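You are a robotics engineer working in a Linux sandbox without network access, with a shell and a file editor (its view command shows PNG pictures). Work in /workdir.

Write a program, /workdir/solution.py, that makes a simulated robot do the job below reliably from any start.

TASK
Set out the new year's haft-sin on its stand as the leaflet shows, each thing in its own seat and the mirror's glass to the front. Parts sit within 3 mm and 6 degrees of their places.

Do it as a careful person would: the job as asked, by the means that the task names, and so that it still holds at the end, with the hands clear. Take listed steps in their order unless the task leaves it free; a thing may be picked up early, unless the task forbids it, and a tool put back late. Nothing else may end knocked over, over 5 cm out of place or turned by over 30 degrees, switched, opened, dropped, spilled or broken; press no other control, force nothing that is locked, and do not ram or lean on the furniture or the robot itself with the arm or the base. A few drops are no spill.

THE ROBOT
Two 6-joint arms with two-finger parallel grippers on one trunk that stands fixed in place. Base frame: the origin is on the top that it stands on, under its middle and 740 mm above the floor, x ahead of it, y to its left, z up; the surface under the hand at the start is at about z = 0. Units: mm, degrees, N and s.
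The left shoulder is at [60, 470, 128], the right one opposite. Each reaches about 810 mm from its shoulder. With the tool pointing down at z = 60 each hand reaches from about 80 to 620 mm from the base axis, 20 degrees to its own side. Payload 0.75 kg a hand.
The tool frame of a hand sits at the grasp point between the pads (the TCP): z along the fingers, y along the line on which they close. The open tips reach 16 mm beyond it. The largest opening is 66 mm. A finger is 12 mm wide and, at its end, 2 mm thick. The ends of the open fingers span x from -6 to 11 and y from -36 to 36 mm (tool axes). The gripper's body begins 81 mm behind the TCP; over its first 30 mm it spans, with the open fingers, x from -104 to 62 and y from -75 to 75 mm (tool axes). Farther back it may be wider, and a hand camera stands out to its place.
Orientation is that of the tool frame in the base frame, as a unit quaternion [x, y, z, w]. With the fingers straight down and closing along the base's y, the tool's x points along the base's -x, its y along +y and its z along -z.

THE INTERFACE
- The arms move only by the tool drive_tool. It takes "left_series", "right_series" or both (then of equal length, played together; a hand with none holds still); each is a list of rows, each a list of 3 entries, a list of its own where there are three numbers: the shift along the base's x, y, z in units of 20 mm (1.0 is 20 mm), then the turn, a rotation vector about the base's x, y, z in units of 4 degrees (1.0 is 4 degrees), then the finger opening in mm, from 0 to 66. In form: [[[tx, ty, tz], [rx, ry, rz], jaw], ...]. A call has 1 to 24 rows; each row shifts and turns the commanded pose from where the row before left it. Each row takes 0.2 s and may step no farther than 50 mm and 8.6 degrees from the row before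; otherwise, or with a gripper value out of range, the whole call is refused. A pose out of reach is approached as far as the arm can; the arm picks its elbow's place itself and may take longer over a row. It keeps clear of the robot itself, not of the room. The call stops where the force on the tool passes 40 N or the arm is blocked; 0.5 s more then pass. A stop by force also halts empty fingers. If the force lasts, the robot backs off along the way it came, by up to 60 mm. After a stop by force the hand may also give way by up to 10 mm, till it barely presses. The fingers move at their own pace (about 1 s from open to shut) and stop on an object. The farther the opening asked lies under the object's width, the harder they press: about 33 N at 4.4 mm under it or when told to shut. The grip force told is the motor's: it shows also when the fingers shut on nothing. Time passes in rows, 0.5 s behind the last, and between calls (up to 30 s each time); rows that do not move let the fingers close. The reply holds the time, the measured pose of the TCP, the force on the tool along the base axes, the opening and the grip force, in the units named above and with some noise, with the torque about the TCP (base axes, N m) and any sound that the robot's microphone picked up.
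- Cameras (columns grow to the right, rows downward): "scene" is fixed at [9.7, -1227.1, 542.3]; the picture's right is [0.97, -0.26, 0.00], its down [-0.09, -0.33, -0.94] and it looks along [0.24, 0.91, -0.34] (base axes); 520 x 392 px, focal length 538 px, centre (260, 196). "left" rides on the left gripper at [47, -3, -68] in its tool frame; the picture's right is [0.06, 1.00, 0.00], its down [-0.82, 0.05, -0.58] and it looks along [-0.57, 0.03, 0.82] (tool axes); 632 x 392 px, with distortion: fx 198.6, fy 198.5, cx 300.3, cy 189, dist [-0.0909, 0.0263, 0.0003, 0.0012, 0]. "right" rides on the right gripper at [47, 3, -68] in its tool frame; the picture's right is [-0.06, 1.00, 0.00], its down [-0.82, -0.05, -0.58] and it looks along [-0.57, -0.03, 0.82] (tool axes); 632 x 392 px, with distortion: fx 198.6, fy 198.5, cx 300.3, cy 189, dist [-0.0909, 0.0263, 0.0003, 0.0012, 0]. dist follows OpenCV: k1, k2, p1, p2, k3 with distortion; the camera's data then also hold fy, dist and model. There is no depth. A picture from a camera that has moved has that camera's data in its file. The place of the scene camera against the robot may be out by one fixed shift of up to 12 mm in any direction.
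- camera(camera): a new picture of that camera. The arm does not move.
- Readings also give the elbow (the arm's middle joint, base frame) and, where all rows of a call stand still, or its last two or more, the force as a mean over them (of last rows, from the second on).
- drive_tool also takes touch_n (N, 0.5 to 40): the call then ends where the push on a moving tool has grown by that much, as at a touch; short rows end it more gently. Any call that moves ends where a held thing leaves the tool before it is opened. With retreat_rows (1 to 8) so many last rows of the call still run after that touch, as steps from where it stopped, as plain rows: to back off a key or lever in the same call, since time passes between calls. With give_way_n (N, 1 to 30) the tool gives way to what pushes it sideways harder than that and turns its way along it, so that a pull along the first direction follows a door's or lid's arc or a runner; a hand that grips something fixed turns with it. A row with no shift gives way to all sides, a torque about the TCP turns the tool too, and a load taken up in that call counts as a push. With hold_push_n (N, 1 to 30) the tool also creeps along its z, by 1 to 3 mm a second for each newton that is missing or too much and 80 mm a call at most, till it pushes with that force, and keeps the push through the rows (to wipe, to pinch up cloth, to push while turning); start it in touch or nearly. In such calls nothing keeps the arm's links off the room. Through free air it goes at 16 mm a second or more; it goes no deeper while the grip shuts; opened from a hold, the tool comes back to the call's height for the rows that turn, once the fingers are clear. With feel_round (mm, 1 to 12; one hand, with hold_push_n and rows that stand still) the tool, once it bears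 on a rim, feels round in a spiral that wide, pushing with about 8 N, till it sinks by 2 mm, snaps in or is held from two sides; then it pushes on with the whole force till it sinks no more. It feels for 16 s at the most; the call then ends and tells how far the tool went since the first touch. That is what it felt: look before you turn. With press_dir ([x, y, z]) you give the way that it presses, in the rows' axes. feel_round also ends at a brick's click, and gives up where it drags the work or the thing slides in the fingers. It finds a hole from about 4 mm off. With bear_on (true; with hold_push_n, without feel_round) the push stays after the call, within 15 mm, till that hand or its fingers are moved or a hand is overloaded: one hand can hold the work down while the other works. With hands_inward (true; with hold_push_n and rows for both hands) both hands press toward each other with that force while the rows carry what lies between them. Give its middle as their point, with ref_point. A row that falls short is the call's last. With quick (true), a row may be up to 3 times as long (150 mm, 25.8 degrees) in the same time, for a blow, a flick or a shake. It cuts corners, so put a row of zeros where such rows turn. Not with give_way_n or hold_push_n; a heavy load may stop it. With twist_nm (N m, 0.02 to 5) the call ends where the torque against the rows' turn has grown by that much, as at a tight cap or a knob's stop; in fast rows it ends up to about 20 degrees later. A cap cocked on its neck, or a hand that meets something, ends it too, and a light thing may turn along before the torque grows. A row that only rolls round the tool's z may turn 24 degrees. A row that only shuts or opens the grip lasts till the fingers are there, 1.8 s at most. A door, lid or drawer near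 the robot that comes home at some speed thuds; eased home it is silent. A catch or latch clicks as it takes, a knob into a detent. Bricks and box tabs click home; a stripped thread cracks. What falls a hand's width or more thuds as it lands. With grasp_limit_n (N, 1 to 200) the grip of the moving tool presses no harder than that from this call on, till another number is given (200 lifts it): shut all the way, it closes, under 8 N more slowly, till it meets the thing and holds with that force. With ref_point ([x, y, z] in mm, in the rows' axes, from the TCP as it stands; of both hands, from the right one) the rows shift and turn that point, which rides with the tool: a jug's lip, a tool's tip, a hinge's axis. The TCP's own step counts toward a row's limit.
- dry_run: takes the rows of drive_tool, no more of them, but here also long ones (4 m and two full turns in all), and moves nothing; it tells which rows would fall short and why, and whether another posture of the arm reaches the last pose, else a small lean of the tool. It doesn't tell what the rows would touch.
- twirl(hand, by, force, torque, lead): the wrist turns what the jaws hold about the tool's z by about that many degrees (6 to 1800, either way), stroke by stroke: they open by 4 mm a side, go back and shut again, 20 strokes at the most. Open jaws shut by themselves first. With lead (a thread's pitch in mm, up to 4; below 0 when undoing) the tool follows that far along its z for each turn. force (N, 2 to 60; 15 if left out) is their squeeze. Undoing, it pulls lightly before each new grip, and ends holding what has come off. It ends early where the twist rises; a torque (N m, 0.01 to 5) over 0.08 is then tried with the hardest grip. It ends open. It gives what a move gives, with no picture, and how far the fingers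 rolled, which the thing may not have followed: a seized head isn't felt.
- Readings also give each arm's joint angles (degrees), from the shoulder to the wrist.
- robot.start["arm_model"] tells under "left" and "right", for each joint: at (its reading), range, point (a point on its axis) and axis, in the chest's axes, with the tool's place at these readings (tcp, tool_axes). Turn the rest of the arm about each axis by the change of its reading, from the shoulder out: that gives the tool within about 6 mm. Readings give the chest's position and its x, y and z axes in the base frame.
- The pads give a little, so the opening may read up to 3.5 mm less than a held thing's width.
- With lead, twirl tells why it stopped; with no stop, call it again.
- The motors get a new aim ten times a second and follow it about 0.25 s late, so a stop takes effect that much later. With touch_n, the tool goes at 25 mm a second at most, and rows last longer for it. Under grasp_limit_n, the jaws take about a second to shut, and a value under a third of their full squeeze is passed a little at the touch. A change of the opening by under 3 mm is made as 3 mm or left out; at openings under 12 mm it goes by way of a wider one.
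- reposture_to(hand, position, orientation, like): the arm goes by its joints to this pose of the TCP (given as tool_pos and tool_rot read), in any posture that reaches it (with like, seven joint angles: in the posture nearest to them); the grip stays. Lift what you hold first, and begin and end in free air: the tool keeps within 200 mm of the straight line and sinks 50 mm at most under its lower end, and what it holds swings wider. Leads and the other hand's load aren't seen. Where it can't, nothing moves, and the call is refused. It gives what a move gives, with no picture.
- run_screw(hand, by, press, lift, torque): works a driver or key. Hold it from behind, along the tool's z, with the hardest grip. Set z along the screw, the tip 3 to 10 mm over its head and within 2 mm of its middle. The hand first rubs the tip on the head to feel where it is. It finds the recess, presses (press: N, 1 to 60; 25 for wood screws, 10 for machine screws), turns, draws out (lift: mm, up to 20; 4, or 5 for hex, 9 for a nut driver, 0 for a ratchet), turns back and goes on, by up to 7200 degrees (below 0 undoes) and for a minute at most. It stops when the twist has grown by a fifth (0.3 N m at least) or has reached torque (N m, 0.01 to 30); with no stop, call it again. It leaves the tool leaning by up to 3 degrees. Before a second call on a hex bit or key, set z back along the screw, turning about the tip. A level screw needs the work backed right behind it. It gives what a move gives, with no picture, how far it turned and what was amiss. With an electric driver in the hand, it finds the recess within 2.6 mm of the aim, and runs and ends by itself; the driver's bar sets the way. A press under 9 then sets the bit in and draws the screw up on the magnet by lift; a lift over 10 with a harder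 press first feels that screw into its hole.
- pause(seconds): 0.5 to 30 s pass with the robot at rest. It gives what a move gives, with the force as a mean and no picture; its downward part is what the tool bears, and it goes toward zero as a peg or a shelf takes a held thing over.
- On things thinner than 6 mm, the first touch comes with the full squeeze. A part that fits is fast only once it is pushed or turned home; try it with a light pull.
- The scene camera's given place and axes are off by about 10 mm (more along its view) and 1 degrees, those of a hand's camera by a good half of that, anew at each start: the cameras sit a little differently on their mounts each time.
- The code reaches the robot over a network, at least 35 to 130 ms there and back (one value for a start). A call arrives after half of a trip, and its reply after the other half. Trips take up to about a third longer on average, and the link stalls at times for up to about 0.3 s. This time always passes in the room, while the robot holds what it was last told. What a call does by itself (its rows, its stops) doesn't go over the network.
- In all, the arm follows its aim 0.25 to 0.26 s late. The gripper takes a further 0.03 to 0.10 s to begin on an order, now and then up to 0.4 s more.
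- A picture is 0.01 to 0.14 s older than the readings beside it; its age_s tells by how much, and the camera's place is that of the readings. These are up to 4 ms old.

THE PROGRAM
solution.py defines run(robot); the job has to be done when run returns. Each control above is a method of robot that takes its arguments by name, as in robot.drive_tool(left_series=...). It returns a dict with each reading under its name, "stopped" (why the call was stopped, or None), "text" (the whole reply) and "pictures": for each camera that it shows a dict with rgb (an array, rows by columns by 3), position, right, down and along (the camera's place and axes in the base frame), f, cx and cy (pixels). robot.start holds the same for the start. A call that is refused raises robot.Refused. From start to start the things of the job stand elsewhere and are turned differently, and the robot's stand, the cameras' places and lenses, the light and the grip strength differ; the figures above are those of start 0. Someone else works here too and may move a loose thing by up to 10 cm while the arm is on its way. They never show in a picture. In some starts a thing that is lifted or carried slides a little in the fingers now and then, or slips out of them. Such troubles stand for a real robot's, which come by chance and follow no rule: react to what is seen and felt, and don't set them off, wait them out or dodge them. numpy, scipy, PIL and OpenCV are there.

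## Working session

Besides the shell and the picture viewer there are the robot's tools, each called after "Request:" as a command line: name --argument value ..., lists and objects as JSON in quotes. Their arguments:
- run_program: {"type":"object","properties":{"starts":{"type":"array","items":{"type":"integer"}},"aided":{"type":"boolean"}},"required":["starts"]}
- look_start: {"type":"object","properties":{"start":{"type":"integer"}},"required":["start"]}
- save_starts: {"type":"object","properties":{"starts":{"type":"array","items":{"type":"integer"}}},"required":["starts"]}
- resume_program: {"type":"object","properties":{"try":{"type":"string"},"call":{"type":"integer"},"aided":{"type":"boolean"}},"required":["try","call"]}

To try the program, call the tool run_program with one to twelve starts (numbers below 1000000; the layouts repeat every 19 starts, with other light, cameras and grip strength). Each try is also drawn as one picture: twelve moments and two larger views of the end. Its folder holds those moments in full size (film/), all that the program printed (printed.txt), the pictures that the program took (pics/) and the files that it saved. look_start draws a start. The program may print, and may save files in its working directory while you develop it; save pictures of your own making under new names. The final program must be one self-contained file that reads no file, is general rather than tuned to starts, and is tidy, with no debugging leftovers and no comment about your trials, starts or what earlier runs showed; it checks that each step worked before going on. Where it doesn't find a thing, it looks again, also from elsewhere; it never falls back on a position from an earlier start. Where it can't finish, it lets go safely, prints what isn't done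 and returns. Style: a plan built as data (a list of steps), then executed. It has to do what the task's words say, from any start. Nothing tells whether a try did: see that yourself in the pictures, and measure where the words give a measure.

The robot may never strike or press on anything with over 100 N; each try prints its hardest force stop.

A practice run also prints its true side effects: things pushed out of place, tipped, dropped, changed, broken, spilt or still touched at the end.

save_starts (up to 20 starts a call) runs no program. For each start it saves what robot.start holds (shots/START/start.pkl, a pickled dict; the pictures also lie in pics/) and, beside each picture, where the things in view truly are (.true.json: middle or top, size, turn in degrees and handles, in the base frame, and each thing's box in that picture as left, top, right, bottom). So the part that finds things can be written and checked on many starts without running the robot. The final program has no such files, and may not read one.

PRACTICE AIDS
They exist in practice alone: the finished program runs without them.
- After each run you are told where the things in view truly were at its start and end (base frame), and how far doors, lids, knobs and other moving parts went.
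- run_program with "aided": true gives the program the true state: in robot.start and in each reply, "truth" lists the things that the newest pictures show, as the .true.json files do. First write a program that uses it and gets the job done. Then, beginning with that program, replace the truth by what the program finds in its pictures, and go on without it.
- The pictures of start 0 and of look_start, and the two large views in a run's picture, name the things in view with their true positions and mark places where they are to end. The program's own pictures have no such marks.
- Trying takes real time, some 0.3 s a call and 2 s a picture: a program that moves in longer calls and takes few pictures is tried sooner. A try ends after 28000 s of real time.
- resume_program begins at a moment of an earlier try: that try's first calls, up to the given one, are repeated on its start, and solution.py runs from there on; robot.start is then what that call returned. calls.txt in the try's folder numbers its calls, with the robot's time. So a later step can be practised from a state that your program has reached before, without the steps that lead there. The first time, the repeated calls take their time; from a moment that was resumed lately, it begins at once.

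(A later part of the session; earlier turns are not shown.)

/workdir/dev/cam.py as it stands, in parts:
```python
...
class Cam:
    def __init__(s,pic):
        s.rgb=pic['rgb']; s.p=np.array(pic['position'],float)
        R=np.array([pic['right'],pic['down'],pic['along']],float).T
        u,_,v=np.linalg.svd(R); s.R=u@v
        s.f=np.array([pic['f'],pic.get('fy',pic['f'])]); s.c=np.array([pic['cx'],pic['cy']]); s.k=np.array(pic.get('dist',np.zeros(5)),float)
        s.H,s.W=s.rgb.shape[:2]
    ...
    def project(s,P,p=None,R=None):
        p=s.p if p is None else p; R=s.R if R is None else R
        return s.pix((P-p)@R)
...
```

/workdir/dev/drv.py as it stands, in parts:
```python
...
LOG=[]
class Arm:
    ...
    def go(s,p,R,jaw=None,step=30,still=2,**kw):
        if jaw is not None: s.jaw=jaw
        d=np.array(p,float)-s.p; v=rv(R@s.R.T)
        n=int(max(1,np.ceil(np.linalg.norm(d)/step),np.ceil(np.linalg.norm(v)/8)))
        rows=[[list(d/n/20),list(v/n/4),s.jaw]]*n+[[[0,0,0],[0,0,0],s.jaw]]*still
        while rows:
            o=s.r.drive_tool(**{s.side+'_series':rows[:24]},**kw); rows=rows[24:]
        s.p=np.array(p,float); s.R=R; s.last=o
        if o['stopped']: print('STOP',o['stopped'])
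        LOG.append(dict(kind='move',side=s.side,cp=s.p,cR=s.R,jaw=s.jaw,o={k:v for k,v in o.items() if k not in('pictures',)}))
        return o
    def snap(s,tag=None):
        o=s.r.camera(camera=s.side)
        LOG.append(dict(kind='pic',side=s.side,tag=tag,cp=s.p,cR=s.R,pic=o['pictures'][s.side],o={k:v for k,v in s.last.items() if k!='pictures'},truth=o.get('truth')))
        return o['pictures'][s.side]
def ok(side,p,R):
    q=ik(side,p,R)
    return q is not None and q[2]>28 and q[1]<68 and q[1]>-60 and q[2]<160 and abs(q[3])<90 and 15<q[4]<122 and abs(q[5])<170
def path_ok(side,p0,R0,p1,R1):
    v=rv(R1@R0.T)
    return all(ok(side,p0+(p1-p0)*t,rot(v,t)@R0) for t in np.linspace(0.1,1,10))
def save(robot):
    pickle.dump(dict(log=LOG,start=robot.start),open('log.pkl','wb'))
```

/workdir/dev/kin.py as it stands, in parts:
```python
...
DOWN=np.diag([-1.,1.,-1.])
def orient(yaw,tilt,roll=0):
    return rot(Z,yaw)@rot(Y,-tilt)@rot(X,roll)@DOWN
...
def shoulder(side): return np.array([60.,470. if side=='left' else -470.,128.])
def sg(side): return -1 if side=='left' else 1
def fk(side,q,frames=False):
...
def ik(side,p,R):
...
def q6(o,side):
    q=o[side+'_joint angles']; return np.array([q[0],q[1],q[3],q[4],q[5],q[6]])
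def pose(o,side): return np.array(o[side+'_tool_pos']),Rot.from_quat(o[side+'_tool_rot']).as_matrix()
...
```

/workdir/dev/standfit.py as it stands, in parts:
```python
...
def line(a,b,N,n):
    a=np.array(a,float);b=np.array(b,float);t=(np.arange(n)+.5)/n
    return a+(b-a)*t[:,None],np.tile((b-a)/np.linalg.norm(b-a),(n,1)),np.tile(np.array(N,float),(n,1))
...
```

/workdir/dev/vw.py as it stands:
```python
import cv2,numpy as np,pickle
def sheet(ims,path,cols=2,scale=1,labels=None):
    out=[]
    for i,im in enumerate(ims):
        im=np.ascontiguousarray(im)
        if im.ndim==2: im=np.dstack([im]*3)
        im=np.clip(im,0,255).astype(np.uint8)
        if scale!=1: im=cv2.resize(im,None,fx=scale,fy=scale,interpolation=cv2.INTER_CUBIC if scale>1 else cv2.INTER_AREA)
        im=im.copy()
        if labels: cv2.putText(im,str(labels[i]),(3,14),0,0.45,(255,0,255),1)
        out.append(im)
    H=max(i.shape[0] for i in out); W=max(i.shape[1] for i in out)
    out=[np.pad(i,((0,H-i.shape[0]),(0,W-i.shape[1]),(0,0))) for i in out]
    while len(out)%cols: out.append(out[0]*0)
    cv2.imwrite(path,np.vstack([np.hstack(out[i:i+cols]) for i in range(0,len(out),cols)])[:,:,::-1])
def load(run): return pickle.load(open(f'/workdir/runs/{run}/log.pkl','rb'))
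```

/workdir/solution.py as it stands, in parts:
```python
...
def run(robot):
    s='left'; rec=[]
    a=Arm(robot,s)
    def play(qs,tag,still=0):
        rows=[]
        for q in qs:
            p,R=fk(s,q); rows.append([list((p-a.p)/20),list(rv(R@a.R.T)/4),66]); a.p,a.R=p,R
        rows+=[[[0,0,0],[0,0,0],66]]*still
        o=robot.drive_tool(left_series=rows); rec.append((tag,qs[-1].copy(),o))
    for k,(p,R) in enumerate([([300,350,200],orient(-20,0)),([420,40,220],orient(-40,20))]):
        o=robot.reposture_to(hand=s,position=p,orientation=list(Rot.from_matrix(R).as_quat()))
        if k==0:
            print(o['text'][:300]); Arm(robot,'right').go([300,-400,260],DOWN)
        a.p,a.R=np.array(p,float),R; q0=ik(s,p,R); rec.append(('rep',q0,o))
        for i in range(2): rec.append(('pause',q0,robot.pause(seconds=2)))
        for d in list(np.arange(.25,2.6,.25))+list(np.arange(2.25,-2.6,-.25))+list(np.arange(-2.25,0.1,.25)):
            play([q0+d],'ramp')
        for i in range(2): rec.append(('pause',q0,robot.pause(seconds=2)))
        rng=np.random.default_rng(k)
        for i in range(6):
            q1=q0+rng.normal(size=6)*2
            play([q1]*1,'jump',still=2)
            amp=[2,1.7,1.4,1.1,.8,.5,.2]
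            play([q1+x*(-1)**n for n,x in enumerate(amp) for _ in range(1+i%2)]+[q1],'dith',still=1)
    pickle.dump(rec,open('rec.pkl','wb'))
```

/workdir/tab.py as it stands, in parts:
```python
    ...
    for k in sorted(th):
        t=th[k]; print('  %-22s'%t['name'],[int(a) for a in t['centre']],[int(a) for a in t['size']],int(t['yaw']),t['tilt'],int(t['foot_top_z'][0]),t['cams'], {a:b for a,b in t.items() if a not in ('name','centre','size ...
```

Request:
run_program --starts '[2,3]'

```text
start 2: the program crashed; ended at 51 s after 48 calls; force stops 0; side effects: none; picture: runs/005_start2/film.png
truly, at the start (base frame, mm): white sumac bowl middle [146.0, -101.0, 21.0], turned -30.0 degrees; small yellow bowl middle [340.0, 451.0, 17.0], turned 28.0 degrees; blue coin bowl middle [520.0, 318.0, 25.0], turned -43.0 degrees; small purple bowl middle [336.0, -323.0, 23.0], turned -128.0 degrees; pink pudding bowl middle [346.0, -220.0, 23.0], turned -46.0 degrees; teal sprout bowl middle [228.0, 351.0, 37.0], turned 120.0 degrees; green oleaster bowl middle [187.0, -326.0, 23.0], turned -11.0 degrees; small red apple middle [320.0, 308.0, 26.0], turned -6.0 degrees; garlic bulb middle [437.0, -278.0, 26.0], turned 113.0 degrees; red wooden egg middle [483.0, 459.0, 24.0], turned 30.0 degrees; blue wooden egg middle [486.0, 5.0, 30.0], turned 2.0 degrees; arched mirror middle [505.0, -275.0, 81.0], turned -90.0 degrees; brass candlestick middle [410.0, 342.0, 40.0], turned -8.0 degrees; red candle middle [510.0, -65.0, 49.0], turned -90.0 degrees; brass candlestick middle [489.0, 222.0, 40.0], turned 33.0 degrees; red candle middle [510.0, -135.0, 49.0], turned -90.0 degrees
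truly, at the end (base frame, mm): white sumac bowl middle [146.0, -101.0, 21.0], turned -30.0 degrees; small yellow bowl middle [340.0, 451.0, 17.0], turned 28.0 degrees; blue coin bowl middle [520.0, 318.0, 25.0], turned -43.0 degrees; small purple bowl middle [336.0, -323.0, 23.0], turned -128.0 degrees; pink pudding bowl middle [346.0, -220.0, 23.0], turned -46.0 degrees; teal sprout bowl middle [228.0, 351.0, 37.0], turned 120.0 degrees; green oleaster bowl middle [187.0, -326.0, 23.0], turned -11.0 degrees; small red apple middle [320.0, 308.0, 26.0], turned -6.0 degrees; garlic bulb middle [437.0, -278.0, 26.0], turned 113.0 degrees; red wooden egg middle [483.0, 459.0, 24.0], turned 30.0 degrees; blue wooden egg middle [486.0, 5.0, 30.0], turned 2.0 degrees; arched mirror middle [505.0, -275.0, 81.0], turned -90.0 degrees; brass candlestick middle [410.0, 342.0, 40.0], turned -8.0 degrees; red candle middle [510.0, -65.0, 49.0], turned -90.0 degrees; brass candlestick middle [489.0, 222.0, 40.0], turned 33.0 degrees; red candle middle [510.0, -135.0, 49.0], turned -90.0 degrees
t: 1.9
left_tool_pos: [299.3, 347.9, 195.6]
left_tool_rot: [0.173, 0.985, 0.003, -0.008]
left_wrist_force: [5.2, -3.9, 2.7]
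left_wrist_torque: [-0.01, 0.09, 0.13]
left_opening: 66.0
left_finger_force: 0.1
left_joint angles: [27.1, -15.9, 0.0, 113.1, 0.0, 83.9, 7.1]
left_elbow: [37.9, 481.0, 432.8]
r
Traceback (most recent call last):
  File "solution.py", line 26, in run
    play([q1+x*(-1)**n for n,x in enumerate(amp) for _ in range(1+i%2)]+[q1],'dith',still=1)
    ~~~~^^^^^^^^^^^^^^^^^^^^^^^^^^^^^^^^^^^^^^^^^^^^^^^^^^^^^^^^^^^^^^^^^^^^^^^^^^^^^^^^^^^^
  File "solution.py", line 11, in play
    o=robot.drive_tool(left_series=rows); rec.append((tag,qs[-1].copy(),o))
Refused: row 2 steps farther than a row can; nothing moved

start 3: the program crashed; ended at 51 s after 48 calls; force stops 0; side effects: none; picture: runs/005_start3/film.png
truly, at the start (base frame, mm): white sumac bowl middle [67.0, -180.0, 21.0], turned -114.0 degrees; small yellow bowl middle [282.0, 361.0, 23.0], turned -80.0 degrees; blue coin bowl middle [505.0, 88.0, 25.0], turned 179.0 degrees; small purple bowl middle [142.0, -72.0, 17.0], turned -89.0 degrees; pink pudding bowl middle [432.0, -429.0, 17.0], turned -85.0 degrees; teal sprout bowl middle [152.0, 349.0, 31.0], turned 76.0 degrees; green oleaster bowl middle [355.0, -215.0, 27.0], turned -90.0 degrees; small red apple middle [396.0, 357.0, 26.0], turned 6.0 degrees; garlic bulb middle [448.0, -249.0, 26.0], turned 76.0 degrees; red wooden egg middle [470.0, 325.0, 33.0], turned -90.0 degrees; blue wooden egg middle [440.0, 245.0, 33.0], turned -90.0 degrees; arched mirror middle [505.0, -275.0, 81.0], turned -90.0 degrees; brass candlestick middle [523.0, 312.0, 40.0], turned -7.0 degrees; red candle middle [510.0, -65.0, 49.0], turned -90.0 degrees; brass candlestick middle [279.0, 268.0, 40.0], turned 47.0 degrees; red candle middle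 [510.0, -135.0, 49.0], turned -90.0 degrees
truly, at the end (base frame, mm): white sumac bowl middle [67.0, -180.0, 21.0], turned -114.0 degrees; small yellow bowl middle [282.0, 361.0, 23.0], turned -80.0 degrees; blue coin bowl middle [505.0, 88.0, 25.0], turned 179.0 degrees; small purple bowl middle [142.0, -72.0, 17.0], turned -89.0 degrees; pink pudding bowl middle [432.0, -429.0, 17.0], turned -85.0 degrees; teal sprout bowl middle [152.0, 349.0, 31.0], turned 76.0 degrees; green oleaster bowl middle [355.0, -215.0, 27.0], turned -90.0 degrees; small red apple middle [396.0, 357.0, 26.0], turned 6.0 degrees; garlic bulb middle [448.0, -249.0, 26.0], turned 76.0 degrees; blue wooden egg middle [440.0, 245.0, 33.0], turned -90.0 degrees; arched mirror middle [505.0, -275.0, 81.0], turned -90.0 degrees; brass candlestick middle [523.0, 312.0, 40.0], turned -7.0 degrees; red candle middle [510.0, -65.0, 49.0], turned -90.0 degrees; brass candlestick middle [279.0, 268.0, 40.0], turned 47.0 degrees; red candle middle [510.0, -135.0, 49.0], turned -90.0 degrees; haft-sin stand middle [336.0, 10.0, 24.0], turned -90.0 degrees
t: 1.6
left_tool_pos: [299.9, 347.9, 195.2]
left_tool_rot: [0.174, 0.985, 0.003, -0.011]
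left_wrist_force: [4.9, -3.1, 2.1]
left_wrist_torque: [0.04, 0.02, 0.05]
left_opening: 66.0
left_finger_force: 0.1
left_joint angles: [27.0, -15.7, 0.0, 112.9, 0.0, 84.1, 6.9]
left_elbow: [39.0, 481.1, 432.9]
ri
Traceback (most recent call last):
  File "solution.py", line 26, in run
    play([q1+x*(-1)**n for n,x in enumerate(amp) for _ in range(1+i%2)]+[q1],'dith',still=1)
    ~~~~^^^^^^^^^^^^^^^^^^^^^^^^^^^^^^^^^^^^^^^^^^^^^^^^^^^^^^^^^^^^^^^^^^^^^^^^^^^^^^^^^^^^
  File "solution.py", line 11, in play
    o=robot.drive_tool(left_series=rows); rec.append((tag,qs[-1].copy(),o))
Refused: row 2 steps farther than a row can; nothing moved
```

```bash
cd /workdir && python3 - <<'E'
s=open('solution.py').read()
s=s.replace("amp=[2,1.7,1.4,1.1,.8,.5,.2]","amp=np.array([1.7,1.5,1.3,1.1,.9,.7,.5,.3])").replace("q1+x*(-1)**n","q1+x*(-1)**n*np.array([.8,1,-1,1,1,1])").replace("rng.normal(size=6)*2","rng.uniform(-1,1,size=6)").replace("play([q1]*1,'jump',still=2)","play([q0+(q1-q0)/2,q1],'jump',still=2)").replace("print(o['text'][:300]); ","")
open('solution.py','w').write(s)
E
```

```text
(no output)
```

Request:
run_program --starts '[2]' --aided true

```text
start 2: the program ran to its end; ended at 156 s after 115 calls; force stops 0; side effects: none; picture: runs/006_start2/film.png
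truly, at the start (base frame, mm): white sumac bowl middle [146.0, -101.0, 21.0], turned -30.0 degrees; small yellow bowl middle [340.0, 451.0, 17.0], turned 28.0 degrees; blue coin bowl middle [520.0, 318.0, 25.0], turned -43.0 degrees; small purple bowl middle [336.0, -323.0, 23.0], turned -128.0 degrees; pink pudding bowl middle [346.0, -220.0, 23.0], turned -46.0 degrees; teal sprout bowl middle [228.0, 351.0, 37.0], turned 120.0 degrees; green oleaster bowl middle [187.0, -326.0, 23.0], turned -11.0 degrees; small red apple middle [320.0, 308.0, 26.0], turned -6.0 degrees; garlic bulb middle [437.0, -278.0, 26.0], turned 113.0 degrees; red wooden egg middle [483.0, 459.0, 24.0], turned 30.0 degrees; blue wooden egg middle [486.0, 5.0, 30.0], turned 2.0 degrees; arched mirror middle [505.0, -275.0, 81.0], turned -90.0 degrees; brass candlestick middle [410.0, 342.0, 40.0], turned -8.0 degrees; red candle middle [510.0, -65.0, 49.0], turned -90.0 degrees; brass candlestick middle [489.0, 222.0, 40.0], turned 33.0 degrees; red candle middle [510.0, -135.0, 49.0], turned -90.0 degrees
truly, at the end (base frame, mm): white sumac bowl middle [146.0, -101.0, 21.0], turned -30.0 degrees; small yellow bowl middle [340.0, 451.0, 17.0], turned 28.0 degrees; blue coin bowl middle [520.0, 318.0, 25.0], turned -43.0 degrees; small purple bowl middle [336.0, -323.0, 23.0], turned -128.0 degrees; pink pudding bowl middle [346.0, -220.0, 23.0], turned -46.0 degrees; teal sprout bowl middle [228.0, 351.0, 37.0], turned 120.0 degrees; green oleaster bowl middle [187.0, -326.0, 23.0], turned -11.0 degrees; small red apple middle [320.0, 308.0, 26.0], turned -6.0 degrees; garlic bulb middle [437.0, -278.0, 26.0], turned 113.0 degrees; red wooden egg middle [483.0, 459.0, 24.0], turned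 30.0 degrees; blue wooden egg middle [486.0, 5.0, 30.0], turned 2.0 degrees; arched mirror middle [505.0, -275.0, 81.0], turned -90.0 degrees; brass candlestick middle [410.0, 342.0, 40.0], turned -8.0 degrees; red candle middle [510.0, -65.0, 49.0], turned -90.0 degrees; brass candlestick middle [489.0, 222.0, 40.0], turned 33.0 degrees; red candle middle [510.0, -135.0, 49.0], turned -90.0 degrees
```

```bash
cd /workdir/dev && cat > fr.py <<'E'
from kin import *; import pickle,glob
np.set_printoptions(precision=2,suppress=True,linewidth=200,floatmode='fixed')
rec=pickle.load(open(sorted(glob.glob('../runs/*/rec.pkl'))[-1],'rb'))
n=0
for tag,q,o in rec:
    qm=q6(o,'left'); p,R,fr=fk('left',qm,True); F=np.array(o.get('left_mean force',o['left_wrist_force'])); T=np.array(o['left_wrist_torque'])
    tau=np.array([np.cross(a,p-c)@F/1000+a@T for c,a in fr])
    if tag=='rep': q0=q; n+=1; k=0
    k+=1
    if n==1 or tag!='ramp': print(tag[:4],'%5.2f'%(q-q0)[0],qm-q0 if tag in('ramp',) else qm-q,tau,*([np.array(o['left_tool_pos'])-fk('left',q)[0]] if tag!='ramp' else []))
E
python3 fr.py
```

```text
rep  0.00 [ 0.43  1.11 -0.09  0.00  0.07  0.53] [ 0.15 -0.19 -2.19  0.30 -1.18  0.13] [-0.30 -2.00 -4.90]
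paus  0.00 [ 0.33  0.91  0.11  0.00 -0.03  0.53] [ 0.22 -0.05 -1.74  0.31 -0.99  0.08] [-0.70 -1.40 -5.30]
paus  0.00 [ 0.33  0.91  0.21 -0.10 -0.03  0.53] [ 0.17 -0.06 -1.54  0.25 -0.87  0.12] [-0.80 -1.10 -5.50]
ramp  0.25 [0.33 0.91 0.21 0.00 0.17 0.53] [ 0.15 -0.54 -1.85  0.01 -0.89 -0.01]
ramp  0.50 [0.33 0.91 0.31 0.40 0.47 0.53] [-0.03 -0.60 -1.01 -0.11 -0.25 -0.01]
ramp  0.75 [0.43 0.91 0.51 0.60 0.97 0.53] [-0.08 -1.07 -1.32 -0.26 -0.17 -0.13]
ramp  1.00 [0.63 1.31 0.81 0.80 1.17 0.73] [-0.20 -1.06 -1.38 -0.28 -0.22 -0.11]
ramp  1.25 [0.83 1.41 1.21 1.20 1.17 0.83] [-0.11 -0.45 -0.73 -0.22 -0.24 -0.12]
ramp  1.50 [1.13 1.91 1.31 1.40 1.57 1.03] [-0.45 -0.43 -0.48 -0.49 -0.12 -0.12]
ramp  1.75 [1.53 2.21 1.41 1.70 1.77 1.33] [-0.45 -0.91 -1.41 -0.52 -0.32 -0.14]
ramp  2.00 [1.83 2.21 1.81 2.00 1.97 1.63] [-0.22 -0.70 -1.17 -0.29 -0.33 -0.10]
ramp  2.25 [1.93 2.41 2.11 2.20 2.17 1.73] [-0.24 -1.01 -1.08 -0.34 -0.05 -0.11]
ramp  2.50 [2.13 2.51 2.51 2.40 2.47 1.93] [-0.02 -0.64 -0.97 -0.13 -0.09 -0.08]
ramp  2.25 [2.23 2.61 2.61 2.20 2.57 2.03] [-0.01 -0.19  0.27  0.03  0.18 -0.05]
ramp  2.00 [2.23 2.61 2.61 2.20 2.37 2.03] [0.42 0.33 1.10 0.40 0.46 0.04]
ramp  1.75 [2.13 2.61 2.51 1.80 1.97 2.03] [0.33 0.70 0.87 0.42 0.02 0.10]
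ramp  1.50 [1.73 2.31 2.51 1.60 1.57 1.73] [ 0.16  1.00  1.00  0.24 -0.05  0.10]
ramp  1.25 [1.53 2.11 2.31 1.50 1.37 1.43] [ 0.11  0.83  0.76  0.25 -0.01  0.13]
ramp  1.00 [1.03 2.01 2.01 1.30 1.17 1.03] [0.17 1.20 1.40 0.19 0.08 0.09]
ramp  0.75 [0.83 1.81 1.81 1.00 0.77 0.93] [0.20 1.15 1.27 0.34 0.05 0.14]
ramp  0.50 [0.63 1.51 1.51 0.80 0.67 0.63] [0.22 0.83 1.00 0.33 0.12 0.12]
ramp  0.25 [0.63 1.11 1.41 0.20 0.57 0.63] [0.07 1.22 1.55 0.19 0.18 0.08]
ramp  0.00 [0.33 0.81 1.01 0.20 0.37 0.43] [0.23 0.92 1.23 0.29 0.04 0.07]
ramp -0.25 [-0.07  0.81  0.61  0.00  0.17  0.13] [0.05 1.12 1.46 0.17 0.24 0.14]
ramp -0.50 [-0.07  0.61  0.41 -0.50 -0.33 -0.27] [0.37 0.82 1.41 0.38 0.37 0.06]
ramp -0.75 [-0.57  0.31  0.11 -0.50 -0.53 -0.77] [0.23 1.12 1.60 0.32 0.28 0.10]
ramp -1.00 [-0.67  0.01 -0.19 -1.00 -0.73 -0.87] [0.30 1.19 1.48 0.44 0.21 0.13]
ramp -1.25 [-1.07 -0.09 -0.39 -1.00 -0.93 -1.17] [0.04 1.14 1.45 0.19 0.18 0.13]
ramp -1.50 [-1.17 -0.29 -0.69 -1.40 -1.13 -1.27] [0.18 1.39 1.64 0.34 0.20 0.14]
ramp -1.75 [-1.67 -0.69 -0.89 -1.80 -1.33 -1.67] [0.19 0.85 1.00 0.26 0.13 0.04]
ramp -2.00 [-1.97 -0.89 -1.19 -1.80 -1.63 -2.07] [0.25 1.14 1.24 0.32 0.14 0.14]
ramp -2.25 [-2.07 -1.39 -1.29 -2.10 -2.33 -2.17] [ 0.39  0.79  0.66  0.38 -0.01  0.05]
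ramp -2.50 [-2.37 -1.49 -1.69 -2.20 -2.23 -2.37] [0.48 0.96 1.34 0.52 0.25 0.11]
ramp -2.25 [-2.37 -1.49 -1.69 -2.30 -2.43 -2.47] [-0.37  0.41  0.24 -0.27 -0.14 -0.06]
ramp -2.00 [-2.17 -1.59 -1.69 -2.30 -2.13 -2.27] [-0.22  0.08 -0.08 -0.30 -0.20 -0.10]
ramp -1.75 [-1.97 -1.49 -1.69 -1.90 -1.73 -2.17] [-0.14 -0.86 -0.99 -0.24 -0.13 -0.08]
ramp -1.50 [-1.87 -1.49 -1.29 -1.60 -1.73 -2.07] [-0.12 -0.89 -1.30 -0.23 -0.20 -0.09]
ramp -1.25 [-1.47 -1.09 -1.29 -1.40 -1.03 -1.67] [-0.18 -0.76 -0.89 -0.33 -0.14 -0.14]
ramp -1.00 [-1.37 -0.99 -0.89 -1.10 -0.93 -1.57] [-0.37 -0.76 -1.20 -0.43 -0.31 -0.07]
ramp -0.75 [-1.27 -0.39 -0.89 -0.90 -0.63 -1.47] [-0.07 -0.53 -0.10 -0.22  0.22 -0.13]
ramp -0.50 [-0.87 -0.09 -0.79 -0.60 -0.53 -1.07] [-0.17 -0.83 -1.11 -0.30 -0.14 -0.12]
ramp -0.25 [-0.37  0.21 -0.49 -0.40 -0.33 -0.67] [-0.27 -0.55 -1.02 -0.33 -0.38 -0.09]
ramp  0.00 [ 0.03  0.31 -0.09 -0.20 -0.03  0.23] [-0.06 -0.99 -1.56 -0.22 -0.38 -0.14]
paus  0.00 [ 0.03  0.31  0.01 -0.20 -0.03  0.23] [-0.30 -0.71 -1.00 -0.38 -0.23 -0.09] [ 0.60  0.00 -1.50]
paus  0.00 [ 0.13  0.31  0.01 -0.20 -0.03  0.23] [-0.16 -0.55 -0.74 -0.28 -0.12 -0.12] [ 0.20  0.30 -1.90]
jump  0.27 [-0.14  0.77  0.63  0.17  0.25 -0.19] [-0.01  0.87  1.79 -0.03  0.40 -0.12] [-2.52  1.45 -7.38]
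dith  0.27 [-0.14  0.87  0.23 -0.03  0.15 -0.19] [ 0.10  0.08 -1.08  0.05 -0.84  0.01] [-0.02  0.75 -5.28]
jump  0.21 [-0.08  0.15  0.03  0.03 -0.06 -0.07] [ 0.13 -0.71 -1.24  0.13 -0.30  0.09] [-0.02  0.19 -1.25]
dith  0.21 [-0.18  0.85  0.53 -0.17  0.04 -0.27] [-0.08  0.44 -0.62 -0.19 -0.68 -0.13] [-1.12  1.99 -6.65]
jump  0.71 [-0.28  0.85  0.25  0.25  0.15 -0.35] [-0.16  0.13 -1.36 -0.11 -1.06 -0.07] [-0.26  0.43 -5.55]
dith  0.71 [ 0.02  0.65  0.75 -0.05 -0.25  0.05] [ 0.01  0.31 -0.26  0.03 -0.27 -0.02] [-1.46  0.63 -6.95]
jump -0.40 [ 0.14  0.17  1.26  0.25 -0.27 -0.16] [0.28 0.42 2.22 0.27 1.08 0.04] [-4.43  0.54 -7.67]
dith -0.40 [ 0.04  0.57  0.56 -0.25 -0.07 -0.06] [-0.16 -0.21 -0.34 -0.18 -0.03 -0.09] [-1.23  1.14 -5.77]
jump  0.23 [-0.30  0.65  0.02 -0.16 -0.20 -0.07] [-0.24 -0.37 -1.63 -0.24 -0.65  0.00] [ 1.63  1.60 -3.48]
dith  0.23 [ 0.00  0.65  0.52 -0.16 -0.40 -0.07] [-0.36  0.12 -0.91 -0.31 -0.67 -0.12] [-0.07  0.80 -6.18]
jump  0.38 [-0.14  0.64  1.04  0.16  0.02  0.11] [-0.14  0.76  1.87  0.01  0.56  0.12] [-3.21  1.66 -8.77]
dith  0.38 [-0.04  0.74  0.64 -0.04 -0.28 -0.29] [ 0.00  0.42  1.00  0.04  0.26 -0.01] [-0.91  0.76 -6.57]
rep  0.00 [-0.15  0.57  1.00  0.26  0.43 -0.32] [-0.42  1.72  3.96 -0.02  2.99 -0.11] [ -1.40   3.10 -12.20]
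paus  0.00 [-0.15  0.77  0.60  0.16  0.43 -0.32] [-0.38  1.59  3.59 -0.06  2.67 -0.09] [ -0.60   2.10 -11.90]
paus  0.00 [-0.15  0.87  0.50  0.16  0.43 -0.32] [-0.30  1.28  3.10  0.00  2.37 -0.06] [ -0.50   1.90 -11.70]
paus  0.00 [-0.15  0.37  0.70 -0.14 -0.17 -0.22] [-0.23 -1.63 -1.63 -0.28 -0.68 -0.14] [ 0.90  2.00 -7.80]
paus  0.00 [-0.15  0.47  0.80 -0.14 -0.17 -0.22] [-0.15 -1.39 -1.37 -0.21 -0.56 -0.12] [ 0.60  2.00 -8.40]
jump  0.02 [-0.17  0.57  0.81 -0.33  0.51 -0.07] [-0.42  1.69  3.82 -0.17  2.83 -0.12] [  0.02   4.35 -10.42]
dith  0.02 [ 0.03  1.27 -0.09 -0.03  0.41 -0.17] [ 0.40 -1.49 -2.61  0.12 -1.76  0.03] [  0.32  -0.45 -12.52]
jump  0.66 [-0.40  2.16 -0.00  0.11 -0.07 -0.40] [-0.16 -0.94 -3.65 -0.15 -3.14 -0.09] [  4.15  -0.18 -20.71]
dith  0.66 [ 0.30  1.46 -0.00 -0.09  0.23  0.10] [ 0.50  0.15 -0.95  0.21 -1.08  0.04] [ -0.85  -2.48 -14.71]
jump -0.34 [ 0.29  0.80  0.49 -0.14  0.37  0.17] [0.12 0.35 1.44 0.10 1.30 0.11] [ -2.46  -0.29 -10.73]
dith -0.34 [ 0.09  1.50  0.39 -0.14  0.37  0.07] [ 0.61 -0.18 -1.42  0.25 -1.25 -0.02] [ -0.26   0.21 -17.33]
jump -0.59 [ 0.34  2.15 -0.30 -0.10  0.56 -0.28] [ 0.54 -0.72 -3.42  0.12 -2.98 -0.09] [ -0.48  -2.99 -19.51]
dith -0.59 [ 0.04  1.15  0.90  0.00  0.06 -0.08] [-0.15  1.16  2.27  0.07  1.61 -0.03] [ -0.58   1.11 -16.91]
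jump  0.92 [-0.17  0.63  0.92  0.01  0.31 -0.16] [-0.43  1.26  3.09  0.00  2.38 -0.06] [ -0.46   3.28 -11.57]
dith  0.92 [-0.07  1.43 -0.48  0.01  0.61 -0.16] [ 0.32  0.54  0.79  0.17  0.46 -0.00] [  1.14  -0.62 -10.87]
jump  0.03 [ 0.32  2.24 -0.25 -0.19  0.51 -0.06] [ 0.37 -0.17 -2.35  0.01 -2.24 -0.06] [ -0.27  -3.16 -20.75]
dith  0.03 [0.12 1.84 0.15 0.11 0.31 0.14] [ 0.55  0.27 -1.14  0.15 -1.29  0.06] [ -0.37  -1.66 -18.95]
```

```bash
cd /workdir && cat > solution.py <<'E'
import sys; sys.path.insert(0,'/workdir/dev')
from drv import *
def run(robot):
    rng=np.random.default_rng(1)
    TT=robot.start['truth']; T={t['name']:t for t in TT}
    y0=T['arched mirror']['centre'][1]+285
    A={s:Arm(robot,s) for s in ['left','right']}
    for s in A: A[s].go([300,-sg(s)*420,260],DOWN)
    sc=robot.start['pictures']['scene']; s='left' if sc['position'][1]>0 else 'right'; a=A[s]
    p=np.array([330,-sg(s)*400,190.])
    h=np.degrees(np.arctan2(*(p-sc['position'])[1::-1]))
    for yaw,j in [(h+90,66),(h-90,66),(h-90,10),(h,66),(h,10),(h+180,66),(h+45,66)]:
        yaw=(yaw+180)%360-180
        q=ik(s,p,orient(yaw,0))
        if abs(q[5])>172: continue
        robot.reposture_to(hand=s,position=list(p),orientation=list(Rot.from_matrix(orient(yaw,0)).as_quat())); a.p=p; a.R=orient(yaw,0)
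        o=a.go(a.p,a.R,jaw=j,still=5)
        LOG.append(dict(kind='scene',side=s,pic=robot.camera(camera='scene')['pictures']['scene'],o=o,jaw=j))
    robot.reposture_to(hand=s,position=[300,-sg(s)*420,260],orientation=[0,1,0,0]); a.p=np.array([300,-sg(s)*420,260.]); a.R=DOWN
    a.go(a.p,a.R,jaw=66,still=5)
    for s,a in A.items():
        n=0
        while n<12:
            h=rng.uniform(200,260)
            yaw=rng.uniform(-70,70)+sg(s)*30; tilt=rng.uniform(-15,35); roll=rng.normal()*6
            R=orient(yaw,tilt,roll)
            tgt=np.array([336+rng.normal()*25,y0+rng.normal()*70,25])
            look=R@np.array([0.05,0,1.]); p=tgt+look*((h-25)/look[2])
            if p[0]>400 or p[0]<130 or not path_ok(s,a.p,a.R,p,R): continue
            a.go(p,R); a.snap(('stand',)); n+=1
        for t in TT:
            c=np.array(t['centre']); nm=t['name']
            if 'stand' in nm or (c[1]-y0)*sg(s)>40: continue
            d=c-shoulder(s); hd=np.degrees(np.arctan2(d[1],d[0])); got=0
            near=np.hypot(*(c-T['arched mirror']['centre'])[:2])<190 or (c[0]>420 and abs(c[1]-y0+110)<120)
            for dy,tilt,back in [(0,5,0),(-35,25,15),(0,40,30),(35,25,15),(0,-10,0),(0,55,40)]:
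                R=orient(hd+dy,tilt); top=t['foot_top_z'][1]
                p=np.array([c[0],c[1],max(top+28,100 if not near else 125)]); p[:2]-=back*np.array([np.cos(np.radians(hd+dy)),np.sin(np.radians(hd+dy))])
                if 'mirror' in nm: p[2]=190
                if near and 'mirror' not in nm and np.hypot(*(c-T['arched mirror']['centre'])[:2])<130: p[2]=max(p[2],150)
                up=np.r_[p[:2],215]
                if not(ok(s,p,R) and ok(s,up,R)) or got>=4: continue
                if not path_ok(s,a.p,a.R,up,R): continue
                a.go(up,R); a.go(p,R); a.snap(('thing',t)); a.go(up,R,still=0); got+=1
        a.go([300,-sg(s)*420,260],DOWN)
    save(robot)
E
```

```text
(no output)
```

Request:
run_program --starts '[8,9,5]' --aided true

```text
start 8: the program ran to its end; ended at 398 s after 299 calls; force stops 0; side effects: none; picture: runs/007_start8/film.png
truly, at the start (base frame, mm): white sumac bowl middle [445.0, -299.0, 27.0], turned -111.0 degrees; blue coin bowl middle [158.0, 331.0, 19.0], turned -73.0 degrees; small purple bowl middle [324.0, -388.0, 19.0], turned 147.0 degrees; pink pudding bowl middle [246.0, -211.0, 23.0], turned -26.0 degrees; teal sprout bowl middle [265.0, 235.0, 37.0], turned -90.0 degrees; green oleaster bowl middle [355.0, -215.0, 27.0], turned -90.0 degrees; small red apple middle [168.0, 148.0, 20.0], turned 72.0 degrees; garlic bulb middle [426.0, -216.0, 26.0], turned -135.0 degrees; red wooden egg middle [337.0, 223.0, 30.0], turned 132.0 degrees; blue wooden egg middle [301.0, 339.0, 30.0], turned 79.0 degrees; arched mirror middle [505.0, -275.0, 81.0], turned -90.0 degrees; brass candlestick middle [443.0, 463.0, 34.0], turned 179.0 degrees; red candle middle [510.0, -65.0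, 49.0], turned -90.0 degrees; brass candlestick middle [512.0, 7.0, 40.0], turned -149.0 degrees; red candle middle [510.0, -135.0, 49.0], turned -90.0 degrees; haft-sin stand middle [336.0, 10.0, 24.0], turned -90.0 degrees
truly, at the end (base frame, mm): white sumac bowl middle [445.0, -299.0, 27.0], turned -111.0 degrees; small yellow bowl middle [77.0, 124.0, 17.0], turned -62.0 degrees; blue coin bowl middle [158.0, 331.0, 19.0], turned -73.0 degrees; small purple bowl middle [324.0, -388.0, 19.0], turned 147.0 degrees; pink pudding bowl middle [246.0, -211.0, 23.0], turned -26.0 degrees; teal sprout bowl middle [278.0, 274.0, 37.0], turned -89.0 degrees; green oleaster bowl middle [355.0, -215.0, 27.0], turned -90.0 degrees; small red apple middle [168.0, 148.0, 20.0], turned 72.0 degrees; garlic bulb middle [426.0, -216.0, 26.0], turned -135.0 degrees; red wooden egg middle [337.0, 223.0, 30.0], turned 132.0 degrees; blue wooden egg middle [301.0, 339.0, 30.0], turned 79.0 degrees; arched mirror middle [505.0, -275.0, 81.0], turned -90.0 degrees; brass candlestick middle [443.0, 463.0, 34.0], turned 179.0 degrees; red candle middle [510.0, -65.0, 49.0], turned -90.0 degrees; brass candlestick middle [512.0, 7.0, 40.0], turned -149.0 degrees; red candle middle [510.0, -135.0, 49.0], turned -90.0 degrees

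start 9: the program ran to its end; ended at 441 s after 315 calls; force stops 0; side effects: none; picture: runs/007_start9/film.png
truly, at the start (base frame, mm): white sumac bowl middle [238.0, -348.0, 27.0], turned -12.0 degrees; small yellow bowl middle [233.0, 276.0, 23.0], turned -124.0 degrees; blue coin bowl middle [431.0, 406.0, 19.0], turned 110.0 degrees; small purple bowl middle [204.0, -439.0, 18.0], turned 28.0 degrees; pink pudding bowl middle [270.0, -259.0, 23.0], turned -7.0 degrees; teal sprout bowl middle [501.0, -28.0, 37.0], turned -90.0 degrees; green oleaster bowl middle [306.0, -463.0, 21.0], turned -76.0 degrees; small red apple middle [87.0, 51.0, 20.0], turned 131.0 degrees; garlic bulb middle [355.0, -257.0, 26.0], turned -142.0 degrees; red wooden egg middle [314.0, 171.0, 30.0], turned 71.0 degrees; blue wooden egg middle [440.0, 195.0, 33.0], turned -90.0 degrees; arched mirror middle [505.0, -325.0, 81.0], turned -90.0 degrees; brass candlestick middle [515.0, 172.0, 40.0], turned -107.0 degrees; red candle middle [510.0, -115.0, 49.0], turned -90.0 degrees; brass candlestick middle [389.0, 162.0, 40.0], turned 172.0 degrees; red candle middle [510.0, -185.0, 49.0], turned -90.0 degrees
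truly, at the end (base frame, mm): white sumac bowl middle [238.0, -348.0, 27.0], turned -12.0 degrees; small yellow bowl middle [233.0, 276.0, 23.0], turned -124.0 degrees; blue coin bowl middle [431.0, 406.0, 19.0], turned 110.0 degrees; small purple bowl middle [204.0, -439.0, 18.0], turned 28.0 degrees; pink pudding bowl middle [270.0, -259.0, 23.0], turned -7.0 degrees; teal sprout bowl middle [501.0, -28.0, 37.0], turned -90.0 degrees; green oleaster bowl middle [306.0, -463.0, 21.0], turned -76.0 degrees; small red apple middle [87.0, 51.0, 20.0], turned 131.0 degrees; garlic bulb middle [355.0, -257.0, 26.0], turned -142.0 degrees; red wooden egg middle [314.0, 171.0, 30.0], turned 71.0 degrees; blue wooden egg middle [440.0, 195.0, 33.0], turned -90.0 degrees; arched mirror middle [505.0, -325.0, 81.0], turned -90.0 degrees; brass candlestick middle [515.0, 172.0, 40.0], turned -107.0 degrees; red candle middle [510.0, -115.0, 49.0], turned -90.0 degrees; brass candlestick middle [389.0, 162.0, 40.0], turned 172.0 degrees; red candle middle [510.0, -185.0, 49.0], turned -90.0 degrees

start 5: the program ran to its end; ended at 421 s after 311 calls; force stops 0; side effects: none; picture: runs/007_start5/film.png
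truly, at the start (base frame, mm): white sumac bowl middle [109.0, 28.0, 21.0], turned -105.0 degrees; small yellow bowl middle [290.0, 427.0, 23.0], turned -11.0 degrees; blue coin bowl middle [248.0, 330.0, 25.0], turned 116.0 degrees; small purple bowl middle [136.0, -160.0, 17.0], turned -132.0 degrees; pink pudding bowl middle [383.0, -199.0, 23.0], turned 70.0 degrees; teal sprout bowl middle [372.0, 568.0, 31.0], turned -53.0 degrees; green oleaster bowl middle [370.0, -358.0, 21.0], turned 96.0 degrees; small red apple middle [118.0, 282.0, 20.0], turned 117.0 degrees; garlic bulb middle [256.0, -156.0, 26.0], turned -79.0 degrees; red wooden egg middle [367.0, 424.0, 30.0], turned 27.0 degrees; blue wooden egg middle [339.0, 326.0, 30.0], turned -147.0 degrees; arched mirror middle [505.0, -175.0, 81.0], turned -90.0 degrees; brass candlestick middle [533.0, 390.0, 40.0], turned 139.0 degrees; red candle middle [510.0, 35.0, 49.0], turned -90.0 degrees; brass candlestick middle [485.0, 135.0, 40.0], turned -54.0 degrees; red candle middle [510.0, -35.0, 49.0], turned -90.0 degrees
truly, at the end (base frame, mm): white sumac bowl middle [109.0, 28.0, 21.0], turned -105.0 degrees; small yellow bowl middle [290.0, 427.0, 23.0], turned -11.0 degrees; blue coin bowl middle [248.0, 330.0, 25.0], turned 116.0 degrees; small purple bowl middle [136.0, -160.0, 17.0], turned -132.0 degrees; pink pudding bowl middle [383.0, -199.0, 23.0], turned 70.0 degrees; teal sprout bowl middle [372.0, 568.0, 31.0], turned -53.0 degrees; green oleaster bowl middle [370.0, -358.0, 21.0], turned 96.0 degrees; small red apple middle [118.0, 282.0, 20.0], turned 117.0 degrees; garlic bulb middle [256.0, -156.0, 26.0], turned -79.0 degrees; red wooden egg middle [367.0, 424.0, 30.0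], turned 27.0 degrees; blue wooden egg middle [339.0, 326.0, 30.0], turned -147.0 degrees; arched mirror middle [505.0, -175.0, 81.0], turned -90.0 degrees; brass candlestick middle [533.0, 390.0, 40.0], turned 139.0 degrees; red candle middle [510.0, 35.0, 49.0], turned -90.0 degrees; brass candlestick middle [485.0, 135.0, 40.0], turned -54.0 degrees; red candle middle [510.0, -35.0, 49.0], turned -90.0 degrees
```

```bash
cd /workdir/dev && python3 - <<'E'
from vw import *; from cam import *
ims=[];lab=[]
for run in ['007_start8','007_start9']:
    d=load(run)
    for l in d['log']:
        if l['kind']!='scene': continue
        c=Cam(l['pic']); p,R=pose(l['o'],l['side'])
        Rv=R.T@(p-c.p); Rv/=np.linalg.norm(Rv)
        if abs(Rv[1])>.8: e=np.array([1,0,0.]); nm='x'
        elif abs(Rv[0])>.8: e=np.array([0,1,0.]); nm='y'
        else: continue
        a=np.arange(-125,125,.6); z=np.arange(-240,40,.6)
        P=p+(a[None,:,None]*e+z[:,None,None]*Z)@R.T
        uv=c.project(P).astype(np.float32); im=cv2.remap(c.rgb,uv[...,0],uv[...,1],cv2.INTER_CUBIC)
        im=(255*(im/255.)**.6).astype(np.uint8)
        for k in range(-100,101,50): cv2.line(im,(int((k+125)/.6),0),(int((k+125)/.6),500),(255,0,0) if k==0 else (0,200,255),1)
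        for k in range(-200,1,50): cv2.line(im,(0,int((k+240)/.6)),(500,int((k+240)/.6)),(255,0,0) if k==0 else (0,200,255),1)
        ims.append(im); lab.append(f"{run[4:]} {nm} jaw{l['jaw']} {np.round(Rv,2)}")
sheet(ims[:9],'../v/a.png',3,labels=lab)
E
```

```text
(no output)
```

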